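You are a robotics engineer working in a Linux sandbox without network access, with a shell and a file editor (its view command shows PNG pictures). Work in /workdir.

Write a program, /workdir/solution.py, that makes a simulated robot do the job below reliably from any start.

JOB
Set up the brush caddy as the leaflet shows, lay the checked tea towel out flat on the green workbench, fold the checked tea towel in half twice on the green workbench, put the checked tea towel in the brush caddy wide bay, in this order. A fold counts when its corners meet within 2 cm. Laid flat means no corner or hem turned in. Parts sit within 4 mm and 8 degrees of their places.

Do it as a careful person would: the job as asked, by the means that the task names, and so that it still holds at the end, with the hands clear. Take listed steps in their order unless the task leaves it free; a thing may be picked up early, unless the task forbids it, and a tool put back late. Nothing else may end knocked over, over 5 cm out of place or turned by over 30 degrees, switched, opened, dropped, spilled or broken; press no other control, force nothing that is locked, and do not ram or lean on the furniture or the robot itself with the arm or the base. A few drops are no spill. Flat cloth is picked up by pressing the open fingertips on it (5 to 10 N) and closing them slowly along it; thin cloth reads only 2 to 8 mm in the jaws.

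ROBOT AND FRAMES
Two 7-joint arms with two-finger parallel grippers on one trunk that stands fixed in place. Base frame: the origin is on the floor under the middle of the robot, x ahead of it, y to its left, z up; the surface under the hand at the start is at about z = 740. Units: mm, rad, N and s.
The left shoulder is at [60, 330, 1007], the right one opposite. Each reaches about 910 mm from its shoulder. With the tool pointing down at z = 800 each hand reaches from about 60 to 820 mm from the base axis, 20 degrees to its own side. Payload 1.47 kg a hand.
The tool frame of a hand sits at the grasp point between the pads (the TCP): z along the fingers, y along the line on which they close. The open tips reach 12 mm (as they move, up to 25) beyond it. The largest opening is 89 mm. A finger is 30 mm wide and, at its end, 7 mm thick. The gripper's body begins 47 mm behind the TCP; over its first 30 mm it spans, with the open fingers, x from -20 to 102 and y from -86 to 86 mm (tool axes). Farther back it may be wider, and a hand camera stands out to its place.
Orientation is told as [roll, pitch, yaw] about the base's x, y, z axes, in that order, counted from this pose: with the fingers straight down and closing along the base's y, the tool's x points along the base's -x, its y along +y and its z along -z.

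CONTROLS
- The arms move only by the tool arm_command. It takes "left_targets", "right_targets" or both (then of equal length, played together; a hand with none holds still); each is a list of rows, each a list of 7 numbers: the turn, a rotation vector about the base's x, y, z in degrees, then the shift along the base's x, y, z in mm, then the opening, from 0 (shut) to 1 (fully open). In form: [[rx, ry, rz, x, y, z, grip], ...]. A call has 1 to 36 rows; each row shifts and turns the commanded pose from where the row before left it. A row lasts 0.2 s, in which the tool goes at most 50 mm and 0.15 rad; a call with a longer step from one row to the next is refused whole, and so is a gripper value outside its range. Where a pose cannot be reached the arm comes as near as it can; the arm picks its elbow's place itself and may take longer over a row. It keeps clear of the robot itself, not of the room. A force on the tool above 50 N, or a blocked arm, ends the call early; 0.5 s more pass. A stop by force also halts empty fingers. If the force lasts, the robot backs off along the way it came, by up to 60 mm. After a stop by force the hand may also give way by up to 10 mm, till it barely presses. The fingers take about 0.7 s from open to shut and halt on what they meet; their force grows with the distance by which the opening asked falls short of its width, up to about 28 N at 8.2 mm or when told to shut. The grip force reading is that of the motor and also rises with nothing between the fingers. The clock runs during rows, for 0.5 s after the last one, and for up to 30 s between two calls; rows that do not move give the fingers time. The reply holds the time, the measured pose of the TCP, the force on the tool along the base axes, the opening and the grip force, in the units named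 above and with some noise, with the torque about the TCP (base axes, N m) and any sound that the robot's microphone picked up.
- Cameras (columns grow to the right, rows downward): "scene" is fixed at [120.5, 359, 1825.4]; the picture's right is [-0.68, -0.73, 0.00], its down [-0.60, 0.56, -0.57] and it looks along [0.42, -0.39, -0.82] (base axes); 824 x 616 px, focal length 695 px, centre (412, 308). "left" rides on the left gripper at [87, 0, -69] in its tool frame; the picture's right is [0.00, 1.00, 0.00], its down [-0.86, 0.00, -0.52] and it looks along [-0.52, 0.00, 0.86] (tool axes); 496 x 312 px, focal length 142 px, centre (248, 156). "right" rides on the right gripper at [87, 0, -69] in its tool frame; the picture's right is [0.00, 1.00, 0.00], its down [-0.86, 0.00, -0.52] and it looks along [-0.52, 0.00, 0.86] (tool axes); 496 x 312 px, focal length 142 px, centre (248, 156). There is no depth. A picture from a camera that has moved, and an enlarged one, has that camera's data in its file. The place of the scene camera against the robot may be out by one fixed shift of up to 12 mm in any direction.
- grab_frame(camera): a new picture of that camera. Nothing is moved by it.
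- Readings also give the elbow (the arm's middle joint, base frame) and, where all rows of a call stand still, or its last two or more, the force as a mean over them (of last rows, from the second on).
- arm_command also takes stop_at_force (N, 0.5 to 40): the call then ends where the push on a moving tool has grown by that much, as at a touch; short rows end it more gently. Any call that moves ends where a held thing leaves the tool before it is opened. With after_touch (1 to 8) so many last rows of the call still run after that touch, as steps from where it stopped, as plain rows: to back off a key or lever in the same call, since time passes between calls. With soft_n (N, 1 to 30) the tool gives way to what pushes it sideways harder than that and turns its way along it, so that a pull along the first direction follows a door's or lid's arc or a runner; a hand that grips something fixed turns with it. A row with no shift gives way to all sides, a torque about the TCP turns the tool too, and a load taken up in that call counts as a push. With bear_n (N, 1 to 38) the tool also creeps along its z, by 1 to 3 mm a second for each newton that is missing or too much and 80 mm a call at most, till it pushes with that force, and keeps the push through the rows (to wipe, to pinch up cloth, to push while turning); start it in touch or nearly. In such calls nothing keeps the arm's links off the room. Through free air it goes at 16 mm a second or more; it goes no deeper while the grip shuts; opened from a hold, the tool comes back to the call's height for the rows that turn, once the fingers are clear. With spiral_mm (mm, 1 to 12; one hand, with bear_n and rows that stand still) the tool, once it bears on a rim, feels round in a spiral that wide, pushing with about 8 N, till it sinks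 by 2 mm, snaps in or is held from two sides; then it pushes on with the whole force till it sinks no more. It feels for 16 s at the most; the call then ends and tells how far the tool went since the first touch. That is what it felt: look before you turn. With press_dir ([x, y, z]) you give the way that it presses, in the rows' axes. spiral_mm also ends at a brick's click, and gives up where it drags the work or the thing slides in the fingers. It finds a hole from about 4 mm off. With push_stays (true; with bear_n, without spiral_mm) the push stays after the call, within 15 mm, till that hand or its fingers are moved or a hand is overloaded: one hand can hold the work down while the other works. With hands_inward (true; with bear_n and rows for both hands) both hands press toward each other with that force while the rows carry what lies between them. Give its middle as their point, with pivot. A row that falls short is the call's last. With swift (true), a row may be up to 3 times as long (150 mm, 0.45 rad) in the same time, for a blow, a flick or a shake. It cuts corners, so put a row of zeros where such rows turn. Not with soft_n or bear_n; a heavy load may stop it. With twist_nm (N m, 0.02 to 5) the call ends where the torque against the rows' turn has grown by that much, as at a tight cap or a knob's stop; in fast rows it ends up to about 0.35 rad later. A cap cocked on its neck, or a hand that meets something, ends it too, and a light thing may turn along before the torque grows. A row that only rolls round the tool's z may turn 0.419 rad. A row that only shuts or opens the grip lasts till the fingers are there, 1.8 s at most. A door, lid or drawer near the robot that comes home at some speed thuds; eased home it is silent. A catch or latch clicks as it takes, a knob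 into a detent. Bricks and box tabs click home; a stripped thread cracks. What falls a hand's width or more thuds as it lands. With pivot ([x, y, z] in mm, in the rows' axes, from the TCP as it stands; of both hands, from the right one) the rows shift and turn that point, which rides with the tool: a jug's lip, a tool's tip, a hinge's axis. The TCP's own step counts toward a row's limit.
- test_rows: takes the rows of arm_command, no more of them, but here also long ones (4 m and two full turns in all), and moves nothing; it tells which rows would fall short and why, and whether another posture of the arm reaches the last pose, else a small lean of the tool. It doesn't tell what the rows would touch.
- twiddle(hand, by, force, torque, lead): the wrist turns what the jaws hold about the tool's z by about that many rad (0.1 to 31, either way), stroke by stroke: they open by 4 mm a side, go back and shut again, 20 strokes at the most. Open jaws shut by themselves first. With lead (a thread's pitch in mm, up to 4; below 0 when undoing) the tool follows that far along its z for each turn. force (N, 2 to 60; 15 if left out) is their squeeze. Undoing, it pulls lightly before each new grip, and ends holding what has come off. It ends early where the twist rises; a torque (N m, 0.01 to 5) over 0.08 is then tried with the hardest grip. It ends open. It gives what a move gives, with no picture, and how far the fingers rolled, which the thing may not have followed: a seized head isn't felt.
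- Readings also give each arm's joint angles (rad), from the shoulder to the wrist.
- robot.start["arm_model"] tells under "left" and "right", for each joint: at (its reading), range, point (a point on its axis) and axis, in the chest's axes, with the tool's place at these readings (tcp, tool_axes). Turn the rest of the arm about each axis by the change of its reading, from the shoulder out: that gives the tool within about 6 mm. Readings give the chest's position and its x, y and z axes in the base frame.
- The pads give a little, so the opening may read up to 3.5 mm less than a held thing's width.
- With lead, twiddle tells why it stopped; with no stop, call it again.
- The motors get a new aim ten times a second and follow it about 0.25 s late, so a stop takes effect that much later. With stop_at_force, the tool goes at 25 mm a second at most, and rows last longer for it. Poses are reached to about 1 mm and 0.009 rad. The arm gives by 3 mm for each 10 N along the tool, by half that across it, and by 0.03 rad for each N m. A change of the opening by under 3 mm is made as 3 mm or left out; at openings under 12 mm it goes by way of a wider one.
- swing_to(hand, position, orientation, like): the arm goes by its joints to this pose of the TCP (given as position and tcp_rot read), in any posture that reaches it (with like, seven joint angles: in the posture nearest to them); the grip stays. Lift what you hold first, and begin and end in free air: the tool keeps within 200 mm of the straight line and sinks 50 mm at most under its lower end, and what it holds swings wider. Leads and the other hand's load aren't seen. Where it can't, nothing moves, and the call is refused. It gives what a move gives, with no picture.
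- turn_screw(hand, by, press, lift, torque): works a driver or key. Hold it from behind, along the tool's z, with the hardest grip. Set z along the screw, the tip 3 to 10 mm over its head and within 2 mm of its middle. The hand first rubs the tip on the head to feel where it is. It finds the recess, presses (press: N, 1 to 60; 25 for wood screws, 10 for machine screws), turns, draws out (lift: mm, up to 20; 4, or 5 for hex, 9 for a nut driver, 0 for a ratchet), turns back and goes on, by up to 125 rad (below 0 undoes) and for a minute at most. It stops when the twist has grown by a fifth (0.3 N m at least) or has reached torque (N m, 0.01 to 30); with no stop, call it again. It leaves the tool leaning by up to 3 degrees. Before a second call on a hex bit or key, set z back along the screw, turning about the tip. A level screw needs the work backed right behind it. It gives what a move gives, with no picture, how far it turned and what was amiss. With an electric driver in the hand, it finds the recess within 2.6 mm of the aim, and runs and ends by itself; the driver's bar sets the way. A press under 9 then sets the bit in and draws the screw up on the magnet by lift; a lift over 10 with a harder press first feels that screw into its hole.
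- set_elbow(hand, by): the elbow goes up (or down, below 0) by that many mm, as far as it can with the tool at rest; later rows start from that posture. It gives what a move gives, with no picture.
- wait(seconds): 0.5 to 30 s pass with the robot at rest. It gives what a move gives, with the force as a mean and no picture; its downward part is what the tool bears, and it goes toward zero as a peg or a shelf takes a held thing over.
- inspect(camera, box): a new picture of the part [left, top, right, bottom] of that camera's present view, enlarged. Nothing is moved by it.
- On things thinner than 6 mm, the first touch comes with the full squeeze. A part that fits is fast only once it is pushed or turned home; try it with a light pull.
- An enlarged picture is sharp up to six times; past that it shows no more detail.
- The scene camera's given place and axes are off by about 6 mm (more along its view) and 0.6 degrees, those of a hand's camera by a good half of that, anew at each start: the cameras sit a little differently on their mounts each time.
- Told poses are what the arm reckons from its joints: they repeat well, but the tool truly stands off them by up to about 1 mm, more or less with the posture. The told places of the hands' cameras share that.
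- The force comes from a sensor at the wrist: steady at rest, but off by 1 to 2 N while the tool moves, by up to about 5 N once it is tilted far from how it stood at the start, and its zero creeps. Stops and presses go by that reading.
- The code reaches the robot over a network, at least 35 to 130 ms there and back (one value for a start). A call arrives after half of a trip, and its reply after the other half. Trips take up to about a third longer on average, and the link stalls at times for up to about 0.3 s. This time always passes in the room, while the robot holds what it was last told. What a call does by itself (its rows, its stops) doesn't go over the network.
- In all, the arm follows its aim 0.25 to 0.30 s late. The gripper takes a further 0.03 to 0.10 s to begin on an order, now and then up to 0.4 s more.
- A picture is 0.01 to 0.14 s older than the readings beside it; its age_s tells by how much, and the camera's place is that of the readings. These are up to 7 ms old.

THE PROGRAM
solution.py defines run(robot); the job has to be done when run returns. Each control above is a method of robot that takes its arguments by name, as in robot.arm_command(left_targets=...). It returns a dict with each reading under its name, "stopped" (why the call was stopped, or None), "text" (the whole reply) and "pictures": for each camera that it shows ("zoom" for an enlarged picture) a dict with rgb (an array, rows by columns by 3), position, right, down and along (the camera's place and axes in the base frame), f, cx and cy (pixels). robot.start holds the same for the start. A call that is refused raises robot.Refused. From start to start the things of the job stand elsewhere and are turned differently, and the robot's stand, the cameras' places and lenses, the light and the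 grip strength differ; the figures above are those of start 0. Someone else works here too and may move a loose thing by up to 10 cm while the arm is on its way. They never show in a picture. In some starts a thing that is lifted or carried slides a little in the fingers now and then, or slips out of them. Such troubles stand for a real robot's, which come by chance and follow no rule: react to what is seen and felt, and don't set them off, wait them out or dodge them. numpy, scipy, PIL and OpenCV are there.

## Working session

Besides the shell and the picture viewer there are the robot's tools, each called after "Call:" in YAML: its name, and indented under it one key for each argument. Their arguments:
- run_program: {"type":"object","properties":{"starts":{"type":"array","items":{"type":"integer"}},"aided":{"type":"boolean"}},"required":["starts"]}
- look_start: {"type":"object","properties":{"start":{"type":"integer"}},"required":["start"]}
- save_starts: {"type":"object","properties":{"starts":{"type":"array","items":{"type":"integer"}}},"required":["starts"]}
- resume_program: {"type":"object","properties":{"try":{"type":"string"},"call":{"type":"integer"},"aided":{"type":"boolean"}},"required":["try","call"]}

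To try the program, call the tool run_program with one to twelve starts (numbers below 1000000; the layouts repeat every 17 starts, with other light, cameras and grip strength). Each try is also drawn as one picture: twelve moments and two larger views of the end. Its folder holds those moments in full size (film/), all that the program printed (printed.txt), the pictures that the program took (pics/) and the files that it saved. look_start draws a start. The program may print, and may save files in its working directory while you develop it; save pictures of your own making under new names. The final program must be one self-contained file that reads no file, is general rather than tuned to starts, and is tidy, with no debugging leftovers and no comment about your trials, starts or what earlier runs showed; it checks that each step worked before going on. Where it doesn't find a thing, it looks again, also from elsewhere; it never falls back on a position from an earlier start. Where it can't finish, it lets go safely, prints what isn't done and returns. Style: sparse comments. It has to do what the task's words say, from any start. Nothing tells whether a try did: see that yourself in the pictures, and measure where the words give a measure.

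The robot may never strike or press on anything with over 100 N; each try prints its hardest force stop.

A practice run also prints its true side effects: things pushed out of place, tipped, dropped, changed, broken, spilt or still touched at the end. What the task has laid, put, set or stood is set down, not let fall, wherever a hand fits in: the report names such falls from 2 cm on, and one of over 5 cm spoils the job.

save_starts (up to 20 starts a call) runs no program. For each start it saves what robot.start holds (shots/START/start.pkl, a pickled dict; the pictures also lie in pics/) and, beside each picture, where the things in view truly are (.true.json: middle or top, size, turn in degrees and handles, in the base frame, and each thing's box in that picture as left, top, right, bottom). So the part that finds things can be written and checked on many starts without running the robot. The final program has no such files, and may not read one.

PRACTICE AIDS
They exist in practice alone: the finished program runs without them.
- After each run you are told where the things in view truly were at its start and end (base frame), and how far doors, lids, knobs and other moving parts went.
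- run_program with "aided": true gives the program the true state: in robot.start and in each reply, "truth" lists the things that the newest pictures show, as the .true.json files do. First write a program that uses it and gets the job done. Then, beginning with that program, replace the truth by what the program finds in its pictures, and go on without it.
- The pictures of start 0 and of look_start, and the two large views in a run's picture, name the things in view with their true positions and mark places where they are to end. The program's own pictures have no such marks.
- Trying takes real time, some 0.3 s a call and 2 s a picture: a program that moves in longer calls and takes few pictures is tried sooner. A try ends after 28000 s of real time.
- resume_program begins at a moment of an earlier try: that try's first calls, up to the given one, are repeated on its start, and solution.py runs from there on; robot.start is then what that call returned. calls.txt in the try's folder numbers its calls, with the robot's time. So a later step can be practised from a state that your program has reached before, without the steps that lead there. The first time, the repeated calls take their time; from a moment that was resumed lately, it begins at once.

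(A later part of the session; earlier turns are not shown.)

```bash
cd /workdir && wc -l src/*.py exp/*.py && cat src/00_head.py src/01_dev.py src/20_motion.py
```

```text
    73 src/00_head.py
    65 src/01_dev.py
   143 src/05_view.py
    62 src/10_kin.py
   235 src/20_motion.py
    98 src/30_seen.py
   304 src/35_things.py
    71 src/40_vantage.py
   130 src/45_scene.py
   134 src/50_grasp.py
   287 src/55_assembly.py
    74 src/57_room.py
   161 src/60_towel_seen.py
   333 src/70_towel.py
     8 exp/a1.py
    11 exp/a2.py
    55 exp/base0.py
    14 exp/c2.py
    99 exp/common.py
    20 exp/e1.py
    27 exp/e2.py
    69 exp/f0.py
    19 exp/f1.py
    18 exp/g0.py
    10 exp/g1.py
    40 exp/g2.py
    50 exp/g3.py
    52 exp/h0.py
     8 exp/h1.py
    31 exp/k1.py
    29 exp/k2.py
    45 exp/s1.py
     9 exp/s2.py
    37 exp/t1.py
    20 exp/t10.py
     5 exp/t11.py
    17 exp/t2.py
    32 exp/t3.py
    25 exp/t4.py
    16 exp/t5.py
    25 exp/t6.py
    17 exp/t7.py
    48 exp/t8.py
    12 exp/t9.py
  3038 total
"""Sets up the brush caddy, then spreads, folds and stows the tea towel. Units: mm, degrees, N."""
import copy

import cv2
import numpy as np
from scipy import ndimage
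from scipy.optimize import least_squares
from scipy.spatial.transform import Rotation
from scipy.special import expit

UP = np.array([0.0, 0.0, 1.0])
TOOL_DOWN = np.diag([-1.0, 1.0, -1.0])
FULL_OPENING = 88.8
CAMERA = np.array([87.0, 0.0, -69.0])


class Failed(Exception):
    """A step that did not work."""


def norm(v):
    return float(np.linalg.norm(v))


def unit(v):
    v = np.asarray(v, float)
    return v / max(norm(v), 1e-9)


def at(xy, z):
    return np.array([xy[0], xy[1], z], float)


def heading(v):
    return float(np.degrees(np.arctan2(v[1], v[0])))


def direction(angle):
    return np.array([np.cos(np.radians(angle)), np.sin(np.radians(angle))])


def perp(v):
    return np.array([-v[1], v[0]])


def wrap(angle, period=360.0):
    return (angle + period / 2) % period - period / 2


def turn(axis, angle):
    return cv2.Rodrigues(unit(axis) * np.radians(angle))[0]


def rotvec(R):
    return Rotation.from_matrix(R).as_rotvec()


def tool(yaw, pitch=0.0, roll=0.0):
    """Fingers down, the camera behind them as seen along yaw; pitch swings the tips forward, roll to the left."""
    return turn(UP, yaw) @ turn([0, 1, 0], -pitch) @ turn([1, 0, 0], roll) @ TOOL_DOWN


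def split_pose(R):
    """An orientation as a lean of the fingers from the vertical (rotation vector) and a yaw."""
    axis = np.cross(-UP, R[:, 2])
    lean = unit(axis) * np.arctan2(norm(axis), -R[2, 2])
    return lean, heading(-(cv2.Rodrigues(-lean)[0] @ R)[:, 0])


def join_pose(lean, yaw):
    return cv2.Rodrigues(np.asarray(lean, float))[0] @ tool(yaw)


import time, pickle, json  # DEV
T0 = time.time()  # DEV
LOG = open("log.txt", "a")  # DEV
TRUTH = {}  # DEV
COUNT = [0]  # DEV
def log(*a):  # DEV
    print(*[np.round(x, 1).tolist() if isinstance(x, np.ndarray) else (round(float(x), 2) if isinstance(x, (float, np.floating)) else x) for x in a], file=LOG, flush=True)  # DEV
def log_reply(r, rows, options):  # DEV
    extra = [l for l in r["text"].split("\n") if not l.startswith(("left_", "right_", "chest", "clock", "head")) and "joints allow" not in l]  # DEV
    for h in rows:  # DEV
        s = h.side  # DEV
        log("   .", r["clock"], "rt%d" % (time.time() - T0), s[0], len(rows[h]), r[s + "_position"], "y%.0f l%.0f j3 %.1f" % (split_pose(h.R)[1], np.degrees(norm(split_pose(h.R)[0])), h.q[2]), "F", r[s + "_wrist_force"], "g", r[s + "_opening"], r[s + "_grip_force"], options or "", " | ".join(extra)[:300])  # DEV
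def note_truth(reply, data, camera, rig):  # DEV
    COUNT[0] += 1  # DEV
    if "truth" in reply:  # DEV
        TRUTH["all"] = reply["truth"]  # DEV
        for t in reply["truth"]: TRUTH[t["name"]] = t  # DEV
    with open("views.pkl", "ab") as f:  # DEV
        pickle.dump(dict(n=COUNT[0], camera=camera, data={k: v for k, v in data.items() if k != "rgb"}, truth=reply.get("truth"), clock=rig.reply["clock"], tag=TRUTH.get("tag"), mount=rig.hands[camera].lens.error.copy() if camera in rig.hands else None, state={k: v for k, v in rig.reply.items() if k.startswith(("left_", "right_"))}), f)  # DEV
def true_towel():  # DEV
    t = TRUTH.get("checked tea towel")  # DEV
    if t is None: return None, 0  # DEV
    C = np.array(t["own_corners"])  # DEV
    log("TOWEL", C.astype(int).tolist(), t["lies_open"], t["top_z"], np.linalg.norm(C - np.roll(C, -1, 0), axis=1).round())  # DEV
    return C, t["lies_open"]  # DEV
def draw_cloth(cl, C=None, label="", marks=()):  # DEV
    im = np.uint8(cl.plan.rgb[..., ::-1]).copy(); px = lambda xy: tuple(int(round(a)) for a in (cl.plan.origin - xy[:2])[::-1])  # DEV
    if cl.found:  # DEV
        for p in cl.outline[::4]: cv2.circle(im, px(p), 0, (0, 0, 0), 1)  # DEV
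        for c in cl.corners:  # DEV
            for h in c.hems: cv2.line(im, px(c.tip), px(c.tip + h * 28), (0, 255, 0) if c.score > -0.3 else (0, 128, 255), 1)  # DEV
            cv2.putText(im, "%.1f" % c.score, px(c.tip - c.inward * 22 + [-5, 15]), 0, 0.6, (0, 255, 255), 2)  # DEV
    if C is not None:  # DEV
        for k, c in enumerate(C): cv2.circle(im, px(c), 4, (0, 0, 255), 1); cv2.putText(im, str(k), px(c + [0, -5, 0]), 0, 0.6, (0, 0, 255), 2)  # DEV
    for m in marks: cv2.drawMarker(im, px(m), (255, 0, 255), 0, 14, 2)  # DEV
    cv2.putText(im, label, (5, im.shape[0] - 8), 0, 0.7, (0, 255, 255), 2)  # DEV
    return im  # DEV
SHOTS = [0]  # DEV
def note_cloth(cl, label=""):  # DEV
    C, o = true_towel(); SHOTS[0] += 1  # DEV
    cv2.imwrite("plan%02d.png" % SHOTS[0], np.uint8(cl.plan.rgb[..., ::-1])); json.dump(dict(origin=cl.plan.origin.tolist(), truth=TRUTH.get("checked tea towel"), label=TRUTH.get("label", "")), open("plan%02d.json" % SHOTS[0], "w"))  # DEV
    cv2.imwrite("top%02d.png" % SHOTS[0], draw_cloth(cl, C, "%s %.2f %s" % (TRUTH.get("label", ""), o, label + (" a%.2f" % (cl.area / 87500) if cl.found else ""))))  # DEV
def note_air(self):  # DEV
    self.rig.picture("right"); log("AIR", self.left.p, self.right.p, self.left.opening, self.right.opening); true_towel()  # DEV
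def true_miss(thing):  # DEV
    same = [t for t in TRUTH.get("all") or [] if t["name"].replace(" stencil", "").replace("caddy handle", "handle") == thing.name]  # DEV
    c = thing.centre + (45 * UP if thing.name == "handle" else 0)  # DEV
    if not same: return "?"  # DEV
    t = min(same, key=lambda t: norm(c - t["centre"]))  # DEV
    return "miss %s tilt %s yaw %s" % (np.round(c - t["centre"], 1).tolist(), t.get("tilt"), t.get("yaw"))  # DEV
def note(**k):  # DEV
    with open("notes.pkl", "ab") as f: pickle.dump(dict(n=COUNT[0], **{a: (b.__dict__ if hasattr(b, "__dict__") else b) for a, b in k.items()}), f)  # DEV
def which():  # DEV
    import os  # DEV
    return int(os.getcwd().split("start")[-1])  # DEV
def save_state(scene, room):  # DEV
    d = dict(lens={s: h.lens.__dict__ for s, h in scene.rig.hands.items()}, front=scene.front, left_edge=scene.left_edge, moved=room.moved, things={n: getattr(scene, n) and getattr(scene, n).__dict__ for n in ("caddy", "board", "leaflet")}, calls=None)  # DEV
    pickle.dump(d, open("/workdir/tmp/state_%d.pkl" % which(), "wb")); log("SAVED at clock", scene.rig.reply["clock"])  # DEV
def load_state(robot):  # DEV
    d = pickle.load(open("/workdir/tmp/state_%d.pkl" % which(), "rb")); rig = Rig(robot); scene = Scene(rig); room = Room(scene)  # DEV
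    for s, h in rig.hands.items(): h.lens.__dict__.update(d["lens"][s])  # DEV
    scene.front, scene.left_edge, room.moved, scene.calibrated, scene.surveys = d["front"], d["left_edge"], d["moved"], set(rig.hands.values()), 1  # DEV
    for n, kind in (("caddy", Caddy), ("board", Board), ("leaflet", Leaflet)):  # DEV
        t = d["things"][n]; setattr(scene, n, t and kind(*t["xy"], t["yaw"], t["rise"]))  # DEV
    return rig, scene, room  # DEV
# ---------------------------------------------------------------- motion

class Hand:
    """One arm with its gripper and camera."""

    def __init__(self, rig, side):
        self.rig, self.side = rig, side
        self.chain = Chain(rig.reply, side)
        self.grip = FULL_OPENING if self.opening > 85 else self.opening
        self.grip = 0.0 if self.read("grip_force") > 15 else self.grip  # DEV
        self.lens = Lens()

    def read(self, name):
        return self.rig.reply[f"{self.side}_{name}"]

    @property
    def p(self):
        return np.array(self.read("position"), float)

    @property
    def R(self):
        return Rotation.from_euler("xyz", self.read("tcp_rot")).as_matrix() @ TOOL_DOWN

    @property
    def yaw(self):
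        return split_pose(self.R)[1]

    @property
    def q(self):
        return np.array(self.read("joint angles"), float)

    @property
    def opening(self):
        return float(self.read("opening"))

    @property
    def force(self):
        return np.array(self.rig.reply.get(f"{self.side}_mean force", self.read("wrist_force")), float)

    @property
    def moment(self):
        return np.array(self.read("moment"), float)

    def bearing(self, p):
        return heading(np.asarray(p)[:2] - self.chain.shoulder[:2])

    def reaches(self, p, R):
        return self.chain.solve(np.asarray(p, float), R) is not None

    def leaning(self, p, R, pivot, rise=0.0):
        """The pose leant about a pivot just enough to reach it, and that much higher."""
        axis = at(-perp(direction(self.bearing(pivot))), 0)
        far = norm(pivot[:2] - self.chain.shoulder[:2]) > 450
        for angle in range(0, 67, 3) if far else range(0, -31, -3):
            lean = turn(axis, angle)
            pose = pivot + lean @ (p - pivot), lean @ R
            if self.reaches(*pose) and (not rise or self.reaches(pose[0] + rise * UP, pose[1])):
                break
        return pose

    def pose(self, p, yaw, rise=0.0):
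        """A pose at p with the fingers as nearly down as the arm's reach allows."""
        p = np.asarray(p, float)
        return self.leaning(p, tool(yaw), p, rise)

    def farthest(self, y, z, yaw):
        """The largest x that the hand reaches at y and z."""
        x = 760.0
        while x > 300 and not self.reaches(*self.pose([x, y, z], yaw)):
            x -= 20
        return x

    def allows(self, p, yaw):
        """The yaw nearest to the one given that the wrist can take at p."""
        off = wrap(yaw - self.bearing(p))
        return yaw - off + np.copysign(max(abs(off), 24), off)

    def leg(self, start, end, q, speed, spin):
        """Poses along a straight line, turning the way round that the wrist allows."""
        (p0, R0), (p1, R1) = start, end
        (lean0, yaw0), (lean1, yaw1) = split_pose(R0), split_pose(R1)
        short = wrap(yaw1 - yaw0)
        best = None
        for swing in (short, short - np.copysign(360, short)):
            angle = abs(swing) + np.degrees(norm(lean1 - lean0))
            n = max(1, int(np.ceil(max(norm(p1 - p0) / speed, angle / spin) - 1e-6)))
            poses = [(p0 + (p1 - p0) * s, join_pose(lean0 + (lean1 - lean0) * s, yaw0 + swing * s))
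                     for s in np.arange(1, n + 1) / n]
            now, slack = q, 1.0
            for pose in poses:
                after = self.chain.track(now, *pose)
                now = now if after is None else after
                slack = min(slack, np.pi - 0.09 - np.abs(now[[4, 6]]).max())
            if best is None or slack > max(best[0] + 0.05, -0.02):
                best = slack, poses, now
            if slack > -0.02:
                break
        return best[1], best[2]

    def path(self, *stops, speed=45.0, spin=8.0):
        """The poses, row by row, through the stops: points, or (point, orientation) pairs."""
        poses, q = [(self.p, self.R)], self.chain.posture(self.p, self.R)
        if q is None:
            q = self.q
        q[6] = self.q[6] + wrap(q[6] - self.q[6], 2 * np.pi)
        for stop in stops:
            p, R = stop if isinstance(stop, tuple) else (stop, poses[-1][1])
            more, q = self.leg(poses[-1], (np.asarray(p, float), R), q, speed, spin)
            poses += more
        return poses

    def rows(self, *stops, speed=45.0, spin=8.0, grip=None):
        if grip is not None:
            self.grip = grip
        poses = self.path(*stops, speed=speed, spin=spin)
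        return [self.row(b[0] - a[0], np.degrees(rotvec(b[1] @ a[1].T))) for a, b in zip(poses, poses[1:])]

    def row(self, shift=(0, 0, 0), spin=(0, 0, 0)):
        return [*map(float, spin), *map(float, shift), float(np.clip(self.grip / FULL_OPENING, 0, 1))]

    def play(self, rows, **options):
        return self.rig.play({self: rows}, **options)

    def move(self, *stops, speed=45.0, spin=8.0, grip=None, **options):
        return self.play(self.rows(*stops, speed=speed, spin=spin, grip=grip), **options)

    def travel(self, p, R):
        """Goes to a pose in free air, by a swing of the whole arm where straight rows will not do."""
        self.move((p, R))
        if abs(self.q[2]) > 0.6:
            self.raise_elbow()
        if not self.is_at(p, R):
            self.move((p, R))
        if not self.is_at(p, R):
            self.move(self.leaning(at(self.p, max(self.p[2], BENCH + 280)), self.R, self.p))
            self.swing(*self.leaning(at(p, max(p[2], BENCH + 280)), R, p))
            self.move((p, R))
        if not self.is_at(p, R):
            raise Failed(f"the {self.side} hand did not get to its place")

    def raise_elbow(self):
        try:
            self.rig.reply = self.rig.robot.set_elbow(hand=self.side, by=200)
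        except self.rig.robot.Refused as e:
            log("elbow refused", e)  # DEV
            return
        log_reply(self.rig.reply, {self: []}, {"elbow": self.q.tolist()})  # DEV

    def is_at(self, p, R):
        return norm(self.p - p) < 5 and norm(rotvec(R @ self.R.T)) < 0.06

    def swing(self, p, R, swivel=0.0):
        """Goes through free air into the elbow-up posture for a pose."""
        like = self.chain.solve(p, R, swivel)
        like = self.chain.solve(p, R) if like is None else like
        if like is None:
            return False
        try:
            self.rig.reply = self.rig.robot.swing_to(
                hand=self.side, position=[float(x) for x in p], like=[float(x) for x in like],
                orientation=[float(x) for x in Rotation.from_matrix(R @ TOOL_DOWN).as_euler("xyz")])
        except self.rig.robot.Refused as e:
            log("swing refused", e)  # DEV
            return False
        log_reply(self.rig.reply, {self: []}, {"swing": self.q.tolist()})  # DEV
        return True

    def shift(self, by, speed=45.0, **options):
        n = max(1, int(np.ceil(norm(by) / speed)))
        return self.play([self.row(np.asarray(by, float) / n)] * n, **options)

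    def grip_rows(self, opening, steps=1):
        rows = []
        for self.grip in np.linspace(min(self.grip, self.opening) if opening < self.grip else self.opening,
                                     opening, steps + 1)[1:]:
            rows.append(self.row())
        return rows

    def set_grip(self, opening, steps=1):
        return self.play(self.grip_rows(opening, steps) + [self.row()])

    def picture(self, box=None):
        return self.rig.picture(self.side, box)


class Rig:
    """The robot with its latest readings."""

    def __init__(self, robot):
        self.robot, self.reply = robot, robot.start
        self.left, self.right = Hand(self, "left"), Hand(self, "right")
        self.hands = {"left": self.left, "right": self.right}

    def play(self, rows, **options):
        """Plays the rows of one or both hands; returns why they were cut short, if they were."""
        n = max(len(r) for r in rows.values())
        rows = {hand: r + [hand.row()] * (n - len(r)) for hand, r in rows.items()}
        for i in range(0, n, 36):
            self.reply = self.robot.arm_command(**{f"{h.side}_targets": r[i:i + 36] for h, r in rows.items()}, **options)
            log_reply(self.reply, rows, options)  # DEV
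            if self.reply["stopped"]:
                return self.reply["stopped"]
        return None

    def together(self, *stops, speed=40.0, **options):
        """Takes both hands through stops, each a pair (left, right) of (point, yaw); they lean as their reach needs."""
        hands = self.left, self.right
        rows, poses = {h: [] for h in hands}, [(h.p, h.R) for h in hands]
        now = [(p, split_pose(R)[1]) for p, R in poses]
        for stop in stops:
            pieces = int(np.ceil(max(norm(b[0] - a[0]) for a, b in zip(now, stop)) / (3 * speed) + 1e-6))
            for s in np.arange(1, pieces + 1) / pieces:
                goals = [h.pose(a[0] + s * (b[0] - a[0]), a[1] + s * wrap(b[1] - a[1])) for h, a, b in zip(hands, now, stop)]
                steps = [(b[0] - a[0], np.degrees(rotvec(b[1] @ a[1].T))) for a, b in zip(poses, goals)]
                n = int(np.ceil(max(max(norm(shift) / speed, norm(spin) / 8, 0.5) for shift, spin in steps)))
                for hand, (shift, spin) in zip(hands, steps):
                    rows[hand] += [hand.row(shift / n, spin / n)] * n
                poses = goals
            now = stop
        stopped = self.play(rows, **options)
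        return not stopped and all(norm(h.p - pose[0]) < 15 for h, pose in zip(hands, poses))

    def wait(self, seconds=0.5):
        self.reply = self.robot.wait(seconds=seconds)

    def picture(self, camera, box=None):
        if box is None:
            reply = self.robot.grab_frame(camera=camera)
        else:
            reply = self.robot.inspect(camera=camera, box=[int(b) for b in box])
        data = reply["pictures"][camera if box is None else "zoom"]
        note_truth(reply, data, camera, self)  # DEV
        return View(data, self.hands[camera].lens if camera in self.hands else None)
```

```bash
cd /workdir && cat src/70_towel.py
```

```text
# ---------------------------------------------------------------- handling the towel

SIZE = 300.0
WIDTH, LENGTH = 300.0, 312.0
LOW = BENCH + 26
DOWN = [0, 0, -1]


class Towel:
    """Works in the free part of the bench, between the caddy and the right wall."""

    def __init__(self, scene):
        self.scene, self.rig, self.left, self.right = scene, scene.rig, scene.rig.left, scene.rig.right
        self.wall, self.back = scene.left_edge - 1190, scene.front + 400
        if scene.leaflet:
            edge = scene.leaflet.point(grid(0, np.linspace(-210, 210, 22), 0))
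            self.back = np.min(edge[(edge[:, 1] < Room.SIDE) & (edge[:, 1] > -620), 0], initial=scene.front + 600)
        self.home = np.array([max(scene.front + 25, np.clip(self.back - 360, 262, 285)), Room.SIDE - 55])
        log("SITE", self.home, self.back)  # DEV

    def look(self, xy=None, height=450, yaw=180):
        hand, scene = self.right, self.scene
        centre = self.home + [150, -220] if xy is None else xy
        self.rise(hand, 150)
        hand.grip = FULL_OPENING
        hand.travel(*eye_at(at(centre, BENCH + height), tool(yaw, -13)))
        plan = Plan(panorama(hand), (scene.front - 10, self.wall + 15), (self.home[0] + 440, Room.SIDE + 10), BENCH + 2)
        cloth = Cloth(plan, (plan.xy[..., 0] > scene.front + 2) & ~np.any([t.covers(plan.xy, 3) for t in scene.furniture()], 0))
        note_cloth(cloth)  # DEV
        if not cloth.found:
            raise Failed("the towel is not to be seen")
        return cloth

    def rise(self, hand, height):
        if hand.p[2] < BENCH + height - 5:
            hand.move(hand.leaning(at(hand.p, BENCH + height), hand.R, hand.p))

    def stance(self, hand, places, yaws, opening):
        """An orientation with the fingertips level with each other, in which the hand can work at the places."""
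        blocks, points = self.scene.obstacles(), gripper(opening)
        for pitch in sorted(range(-45, 46, 3), key=abs):
            for yaw in yaws:
                R = tool(hand.allows(places[0], yaw), pitch)
                if all(clearance(at(xy, LOW) + points @ R.T, blocks) > 5 and hand.reaches(at(xy, LOW - 8), R)
                       and hand.reaches(at(xy, LOW + 40), R) for xy in places):
                    return R
        raise Failed("the towel is out of reach")

    def hover(self, hand, xy, R, opening):
        self.rise(hand, 125)
        hand.grip = opening
        above = hand.leaning(at(xy, LOW + 100), R, at(xy, LOW + 100))
        carry(hand, above, self.scene.obstacles())
        if hand is self.right and not -0.1 < hand.q[2] < 0.8:
            hand.swing(*above, 0.4)

    def touch(self, hand, xy, R, height=12):
        if hand.move((at(xy, LOW + height), R)) or norm(hand.p[:2] - xy) > 8:
            raise Failed("the hand did not get to the towel")
        hand.shift([0, 0, -height - 22], stop_at_force=2.5)

    def pinch(self, hand, xy, yaw, inward, opening=36, force=5, height=12):
        """Gathers a ridge between the fingertips; a narrow, light pinch takes the top layer alone."""
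        R = self.stance(hand, [xy, xy + 15 * inward], [yaw], opening)
        self.hover(hand, xy, R, opening)
        xy = xy + inward * min(np.degrees(norm(split_pose(R)[0])), 7)
        for n in range(3):
            hand.grip = min(opening + 10 * n, FULL_OPENING)
            self.touch(hand, xy + 4 * n * inward, R, height)
            hand.play([hand.row()] * 2 + hand.grip_rows(0, int(hand.grip / 7.2)) + [hand.row()], bear_n=force + 1.5 * n, press_dir=DOWN)
            log("PINCH", hand.side, xy, split_pose(R)[1], np.degrees(norm(split_pose(R)[0])), hand.opening, hand.read("grip_force"), hand.p[2])  # DEV
            hand.shift(12 * UP)
            if hand.opening > 1.4:
                return
            hand.set_grip(min(opening + 10 * n + 10, FULL_OPENING))
        raise Failed("the fingers missed the towel")

    def pinch_corner(self, hand, tip, inward, height=12):
        self.pinch(hand, tip + 24 * inward, heading(-inward), inward, height=height)

    def release(self, *hands, smooth=False, opening=36):
        """Sets the pinches down; the opening fingers may smooth them out."""
        for hand in hands if smooth else ():
            hand.shift([0, 0, LOW - 8 - hand.p[2]], speed=20, stop_at_force=2.5)
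            hand.play([hand.row()] + hand.grip_rows(opening, 4) + [hand.row()], bear_n=3, press_dir=DOWN)
        self.rig.play({h: h.grip_rows(opening, 1 if smooth else 3) + h.rows(h.p + 20 * UP, h.pose(h.p + 100 * UP, h.yaw))
                       for h in hands})

    def park_left(self):
        hand = self.left
        if hand.p[1] < 0:
            hand.move(hand.pose(at(hand.p, max(hand.p[2], BENCH + 250)), hand.yaw))
            hand.travel(*hand.pose([400, 40, BENCH + 320], 110))

    def shake(self, hands, times=3, by=110):
        self.rig.play({h: [h.row([0, 0, by]), h.row([0, 0, -by])] * times + [h.row()] * 3 for h in hands}, swift=True)

    def check_hold(self, *hands):
        if any(hand.opening < 0.5 for hand in hands):
            raise Failed("the towel slipped out")

    def pair(self, span, ahead, height, yaw):
        """Places for both hands, ahead of the towel's near hem."""
        x, y = self.home + [ahead, -18]
        return (at((x, y), BENCH + height), 180 - yaw), (at((x, y - span), BENCH + height), 180 + yaw)

    def lift(self, stop):
        left, right = self.left, self.right
        apart = unit(at(right.p - left.p, 0))
        if not self.rig.together([(h.p + 110 * UP + s * 8 * apart, h.yaw) for h, s in ((left, 1), (right, -1))], stop):
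            raise Failed("the hands did not get to their places")
        self.check_hold(left, right)

    def stretch(self):
        """Draws what both hands hold taut along y; returns the span."""
        left, right = self.left, self.right
        self.rig.play({left: left.rows(left.pose(left.p, left.yaw, 125)),
                       right: right.rows((right.p, right.pose(right.p - [0, 70, 0], right.yaw, 125)[1]))})
        if not right.shift([0, -100, 0], speed=20, stop_at_force=3):
            raise Failed("the towel slipped out")
        right.shift([0, 8, 0])
        log("SPAN", norm(left.p - right.p))  # DEV
        return norm(left.p - right.p)

    def lay_kite(self, corner):
        """Hangs the towel from one corner and lays it out with that corner where the left hand can take it."""
        hand = self.right
        self.pinch_corner(hand, corner.tip, corner.inward, 35)
        way, end = direction(100), self.home + [75, -25]
        hand.move(at(hand.p, BENCH + 200), hand.pose(at(end - 330 * way, BENCH + 440), 105, 125))
        self.check_hold(hand)
        self.shake([hand])
        hand.move(hand.pose(at(end - 420 * way, BENCH + 430), 105), hand.pose(at(end - 370 * way, BENCH + 385), 105),
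                  hand.pose(at(end - 30 * way, LOW + 25), 105), hand.pose(at(end, LOW + 4), 105), speed=40)
        self.release(hand, smooth=True)

    def lay_triangle(self, cloth):
        """Hangs the kite from its head and its tail, and lays it down with its side corners toward the robot."""
        head, inward = cloth.point(direction(100))
        tail, back = cloth.point(unit(cloth.farthest_from(head) - head))
        log("KITE", head, tail, norm(tail - head))  # DEV
        self.pinch_corner(self.right, tail, back)
        self.pinch(self.left, head + 24 * inward, float(np.clip(heading(-inward) % 360, 85, 120)), inward)
        span = 365
        self.lift(self.pair(span, 90, 300, 90))
        self.rig.play({hand: hand.rows(hand.pose(hand.p, hand.yaw, 125)) for hand in (self.left, self.right)})
        self.shake([self.left, self.right])
        note_air(self)  # DEV
        self.rig.together(self.pair(span, 20, 270, 90), self.pair(span, 225, 65, 90), self.pair(span, 250, 36, 90))
        self.release(self.right)

    def take_side_corner(self):
        a = self.left.p[:2]
        cloth = self.look(a + [-90, -250], 330, 215)
        tip, inward = cloth.point(unit(perp(cloth.farthest_from(a) - a)) * -1)
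        if not 200 < norm(tip - a) < 320:
            raise Failed("no corner came free")
        self.pinch_corner(self.right, tip, inward)

    def take_corners(self, left, right):
        self.pinch_corner(self.right, right.tip, right.inward)
        self.pinch_corner(self.left, left.tip, left.inward)

    def take_far_corners(self, left, right):
        """Pinches them along the far hem, which lets the left hand lean out."""
        across = unit(right.tip - left.tip)
        for hand, corner, way in ((self.right, right, across), (self.left, left, -across)):
            self.pinch(hand, corner.tip + 22 * corner.inward - 11 * perp(across), heading(way), -way, 40)

    def stroke(self, hand, corner, tip, inward):
        """Where a hand begins and ends when it drags a corner to a new tip and direction."""
        start, end = corner.tip + 34 * corner.inward, tip + 34 * inward
        yaws = sorted((heading(corner.inward) + side for side in (-90, 90)), key=lambda yaw: abs(wrap(yaw - hand.bearing(start) + 180)))
        R = self.stance(hand, [start, end, end - 24 * inward], yaws, 48)
        goal = turn(UP, np.clip(wrap(heading(inward) - heading(corner.inward)), -40, 40)) @ R
        return start, R, end, goal if hand.reaches(at(end - 24 * inward, LOW), goal) else R, inward

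    def smooth(self, strokes):
        """Drags corners to their places and strokes them out: one finger holds the cloth while the other opens."""
        for hand, (start, R, *_) in strokes.items():
            self.hover(hand, start, R, 0)
            self.touch(hand, start, R, 25)
        n = max(len(hand.path((at(end, hand.p[2]), R), speed=10, spin=5)) for hand, (_, _, end, R, _) in strokes.items())
        rows = {}
        for hand, (_, _, end, R, inward) in strokes.items():
            rows[hand] = [hand.row()] + [hand.row(at(end - hand.p[:2], 0) / n, np.degrees(rotvec(R @ hand.R.T)) / n)] * n
            outward = -at(unit(R[:2, 1]), 0) * np.sign(R[:2, 1] @ inward)
            for hand.grip in np.linspace(0, 48, 7)[1:]:
                rows[hand].append(hand.row(4 * outward))
            rows[hand] += [hand.row()] * 2
        self.rig.play(rows, bear_n=4, press_dir=DOWN)
        self.rig.play({h: h.rows(h.p + 25 * UP, h.pose(h.p + 100 * UP, h.yaw)) for h in strokes})
        self.park_left()

    def smooth_hem(self, cloth, far):
        """Draws the far or the near hem out to the towel's full size."""
        corners, (ahead, aside) = cloth.four(), cloth.axes
        ends, others, out = (corners[::3], corners[1:3], ahead) if far else (corners[1:3], corners[::3], -ahead)
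        depth = max(np.mean([c.tip @ out for c in others]) + LENGTH, *(c.tip @ out for c in ends)) + 4
        middle, jobs = np.mean([c.tip @ aside for c in corners]), []
        for corner, side in zip(ends, (aside, -aside)):
            goal = depth * out + max(middle * (side @ aside) + WIDTH / 2 + 7, corner.tip @ side) * side
            goal[0] = np.clip(goal[0], min(corner.tip[0], max(self.scene.front + 10, 240)),
                              max(corner.tip[0], min(self.back - 35, self.home[0] + 325)))
            jobs.append((corner, goal, -unit(side + out)))
            log("SMOOTH", far, corner.tip, goal, corner.score)  # DEV
        try:
            strokes = [{self.right: self.stroke(self.right, *jobs[1]), self.left: self.stroke(self.left, *jobs[0])}]
        except Failed:
            strokes = [{self.right: self.stroke(self.right, *job)} for job in jobs]
        for stroke in strokes:
            self.smooth(stroke)

    def flap(self, corner):
        """Lifts a corner that is turned under, so that it falls open, and lays it back."""
        hand, inward = self.right, corner.inward
        xy = corner.tip + 34 * inward
        R = self.stance(hand, [xy, xy - 30 * inward], [heading(inward) + 90, heading(inward) - 90], 36)
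        self.pinch(hand, xy, split_pose(R)[1], inward)
        hand.move(at(xy + 20 * inward, LOW + 70), at(xy - 25 * inward, LOW + 85), speed=25)
        self.shake([hand], 2, 25)
        hand.move(at(xy - 15 * inward, LOW + 55), at(xy + 35 * inward, LOW + 4), speed=20)
        self.release(hand, smooth=True)

    def hang(self, yaw=65):
        self.lift(self.pair(225, 120, 345, yaw))
        span = self.stretch()
        self.shake([self.left, self.right])
        self.check_hold(self.left, self.right)
        note_air(self)  # DEV
        return span

    def lay_toward(self, span, yaws=(65, 55, 50)):
        """Lays the hanging towel out with the held hem near the robot."""
        room = min(self.left.farthest(self.home[1] - 18, BENCH + 320, 180 - yaws[0]), self.back - 25, self.home[0] + 340) - self.home[0]
        log("ROOM", room)  # DEV
        self.rig.together(self.pair(span, room, 325, yaws[0]), self.pair(span, 50, 50, yaws[1]), self.pair(span, 16, 32, yaws[2]))
        self.release(self.right, self.left, smooth=True)
        self.park_left()

    def lay_away(self, span):
        """Lays it out with the free hem near the robot."""
        start = max(self.scene.front + 15 - self.home[0], -35)
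        end = min(self.left.farthest(self.home[1] - 18, BENCH + 30, 90), self.back - 50, self.home[0] + start + 315) - self.home[0]
        log("ROOM", start, end)  # DEV
        self.rig.together(self.pair(span, start, 315, 90), self.pair(span, end - 34, max(345 + start - end, 50), 90), self.pair(span, end, 32, 90))
        self.release(self.right, self.left, smooth=True)
        self.park_left()

    def fold_across(self, corners):
        """Lifts the towel by the middles of its side hems and lays both halves down together."""
        left, right = (corners[0] + corners[1]) / 2, (corners[2] + corners[3]) / 2
        across = unit(right - left)
        self.pinch(self.right, right - 17 * across, heading(across), -across, 42, 6)
        self.pinch(self.left, left + 17 * across, heading(-across), across, 42, 6)
        self.lift(self.pair(norm(right - left) - 60, 190, 205, 90))
        span = self.stretch()
        note_air(self)  # DEV
        if TRUTH.get("shake"): self.shake([self.left, self.right], 3, 60); note_air(self)  # DEV
        self.rig.together(self.pair(span, 215, 185, 90), self.pair(span, 65, 45, 90), self.pair(span, 45, 30, 90), speed=30)
        self.release(self.right, self.left)
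        self.park_left()

    def fold_along(self, cloth):
        """Lifts the strip by its middle and lays both halves down together."""
        hand = self.right
        centre, along, _, _ = cloth.box()
        self.pinch(hand, centre - 10 * along, heading(perp(along)), np.zeros(2), FULL_OPENING, 10, 20)
        end, R = self.home + [130, -195], tool(180)
        hand.move(at(hand.p, BENCH + 225), (at(end - [0, 250], BENCH + 225), R), speed=25)
        self.check_hold(hand)
        note_air(self)  # DEV
        hand.move(*[at(end - [0, back], BENCH + TIP + height) for back, height in ((250, 190), (230, 145), (120, 100), (30, 40), (0, 12))],
                  (at(end, BENCH + 8) - TIP * tool(180, 0, -15)[:, 2], tool(180, 0, -15)), speed=20)
        hand.set_grip(24, 3)
        hand.move(hand.p - 25 * hand.R[:, 2], hand.p + 100 * UP, speed=25)

    def scoop(self, hand, edge, inward, depth=70):
        """Gathers all layers from an edge: the outer finger sweeps in while the inner one stands on the cloth."""
        opening = depth + 6
        xy = edge + inward * (opening / 2 - 6)
        R = turn(at(perp(inward), 0), -3) @ tool(heading(inward) - 90 + 180 * self.flipped())
        self.hover(hand, xy, R, opening)
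        self.touch(hand, xy, R, 20)
        rows = [hand.row()] * 2
        for hand.grip in np.linspace(opening, 14, 13)[1:]:
            rows.append(hand.row(at(inward, 0) * (opening - 14) / 24))
        hand.play(rows + hand.grip_rows(0) + [hand.row()] * 2, bear_n=12, press_dir=DOWN)
        log("SCOOP", hand.opening, hand.p)  # DEV

    def flipped(self):
        return direction(self.scene.caddy.yaw)[1] > 0

    def stow(self, cloth):
        """Carries the folded towel by its near edge and lays it in the wide bay."""
        hand, caddy = self.right, self.scene.caddy
        corners = cloth.quad()
        inward = unit(perp(corners[2] - corners[1]))
        self.scoop(hand, (corners[1] + corners[2]) / 2, inward)
        bay, away = caddy.point([Caddy.BAY, 0, 0])[:2], direction(caddy.yaw + 90 + 180 * self.flipped())
        R, floor = tool(caddy.yaw), BENCH + Caddy.FLOOR + TIP
        hand.move(at(hand.p, BENCH + 200), hand.leaning(at(hand.p, BENCH + 330), hand.R, hand.p), speed=25)
        self.check_hold(hand)
        hand.move(hand.leaning(at(bay + 60 * away, BENCH + 330), R, at(bay, BENCH + 330)), (at(bay + 72 * away, floor + 150), R), speed=20)
        self.rig.wait(1.5)
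        self.check_hold(hand)
        note_air(self)  # DEV
        hand.move(at(bay + 72 * away, floor + 125), at(bay + 55 * away, floor + 90), at(bay - 8 * away, floor + 26), at(bay - 18 * away, floor + 14), speed=15)
        hand.shift([0, 0, -25], stop_at_force=2.5)
        rows = [hand.row()]
        for hand.grip in np.linspace(14, 60, 7)[1:]:
            rows.append(hand.row(at(-away, 0) * 3.8))
        hand.play(rows + [hand.row()], bear_n=4, press_dir=DOWN)
        hand.move(hand.p + 30 * UP, hand.p + 220 * UP, speed=30)

    def let_go(self):
        holding = [hand for hand in (self.right, self.left) if hand.grip == 0 and hand.opening > 0.5]
        for hand in (self.right, self.left):
            if hand not in holding:
                hand.set_grip(36)
                self.rise(hand, 150)
        if holding == [self.right]:
            self.park_left()
        if len(holding) == 2:
            self.rig.together(*[[(at(hand.p, z), hand.yaw) for hand in (self.left, self.right)] for z in (LOW + 15,)])
        elif holding:
            hand = holding[0]
            hand.move(hand.pose(at(self.home + [70, -90], max(hand.p[2], LOW + 60)), hand.yaw), hand.pose(at(self.home + [70, -90], LOW + 25), hand.yaw))
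        if holding:
            self.release(*holding)
        self.park_left()
```

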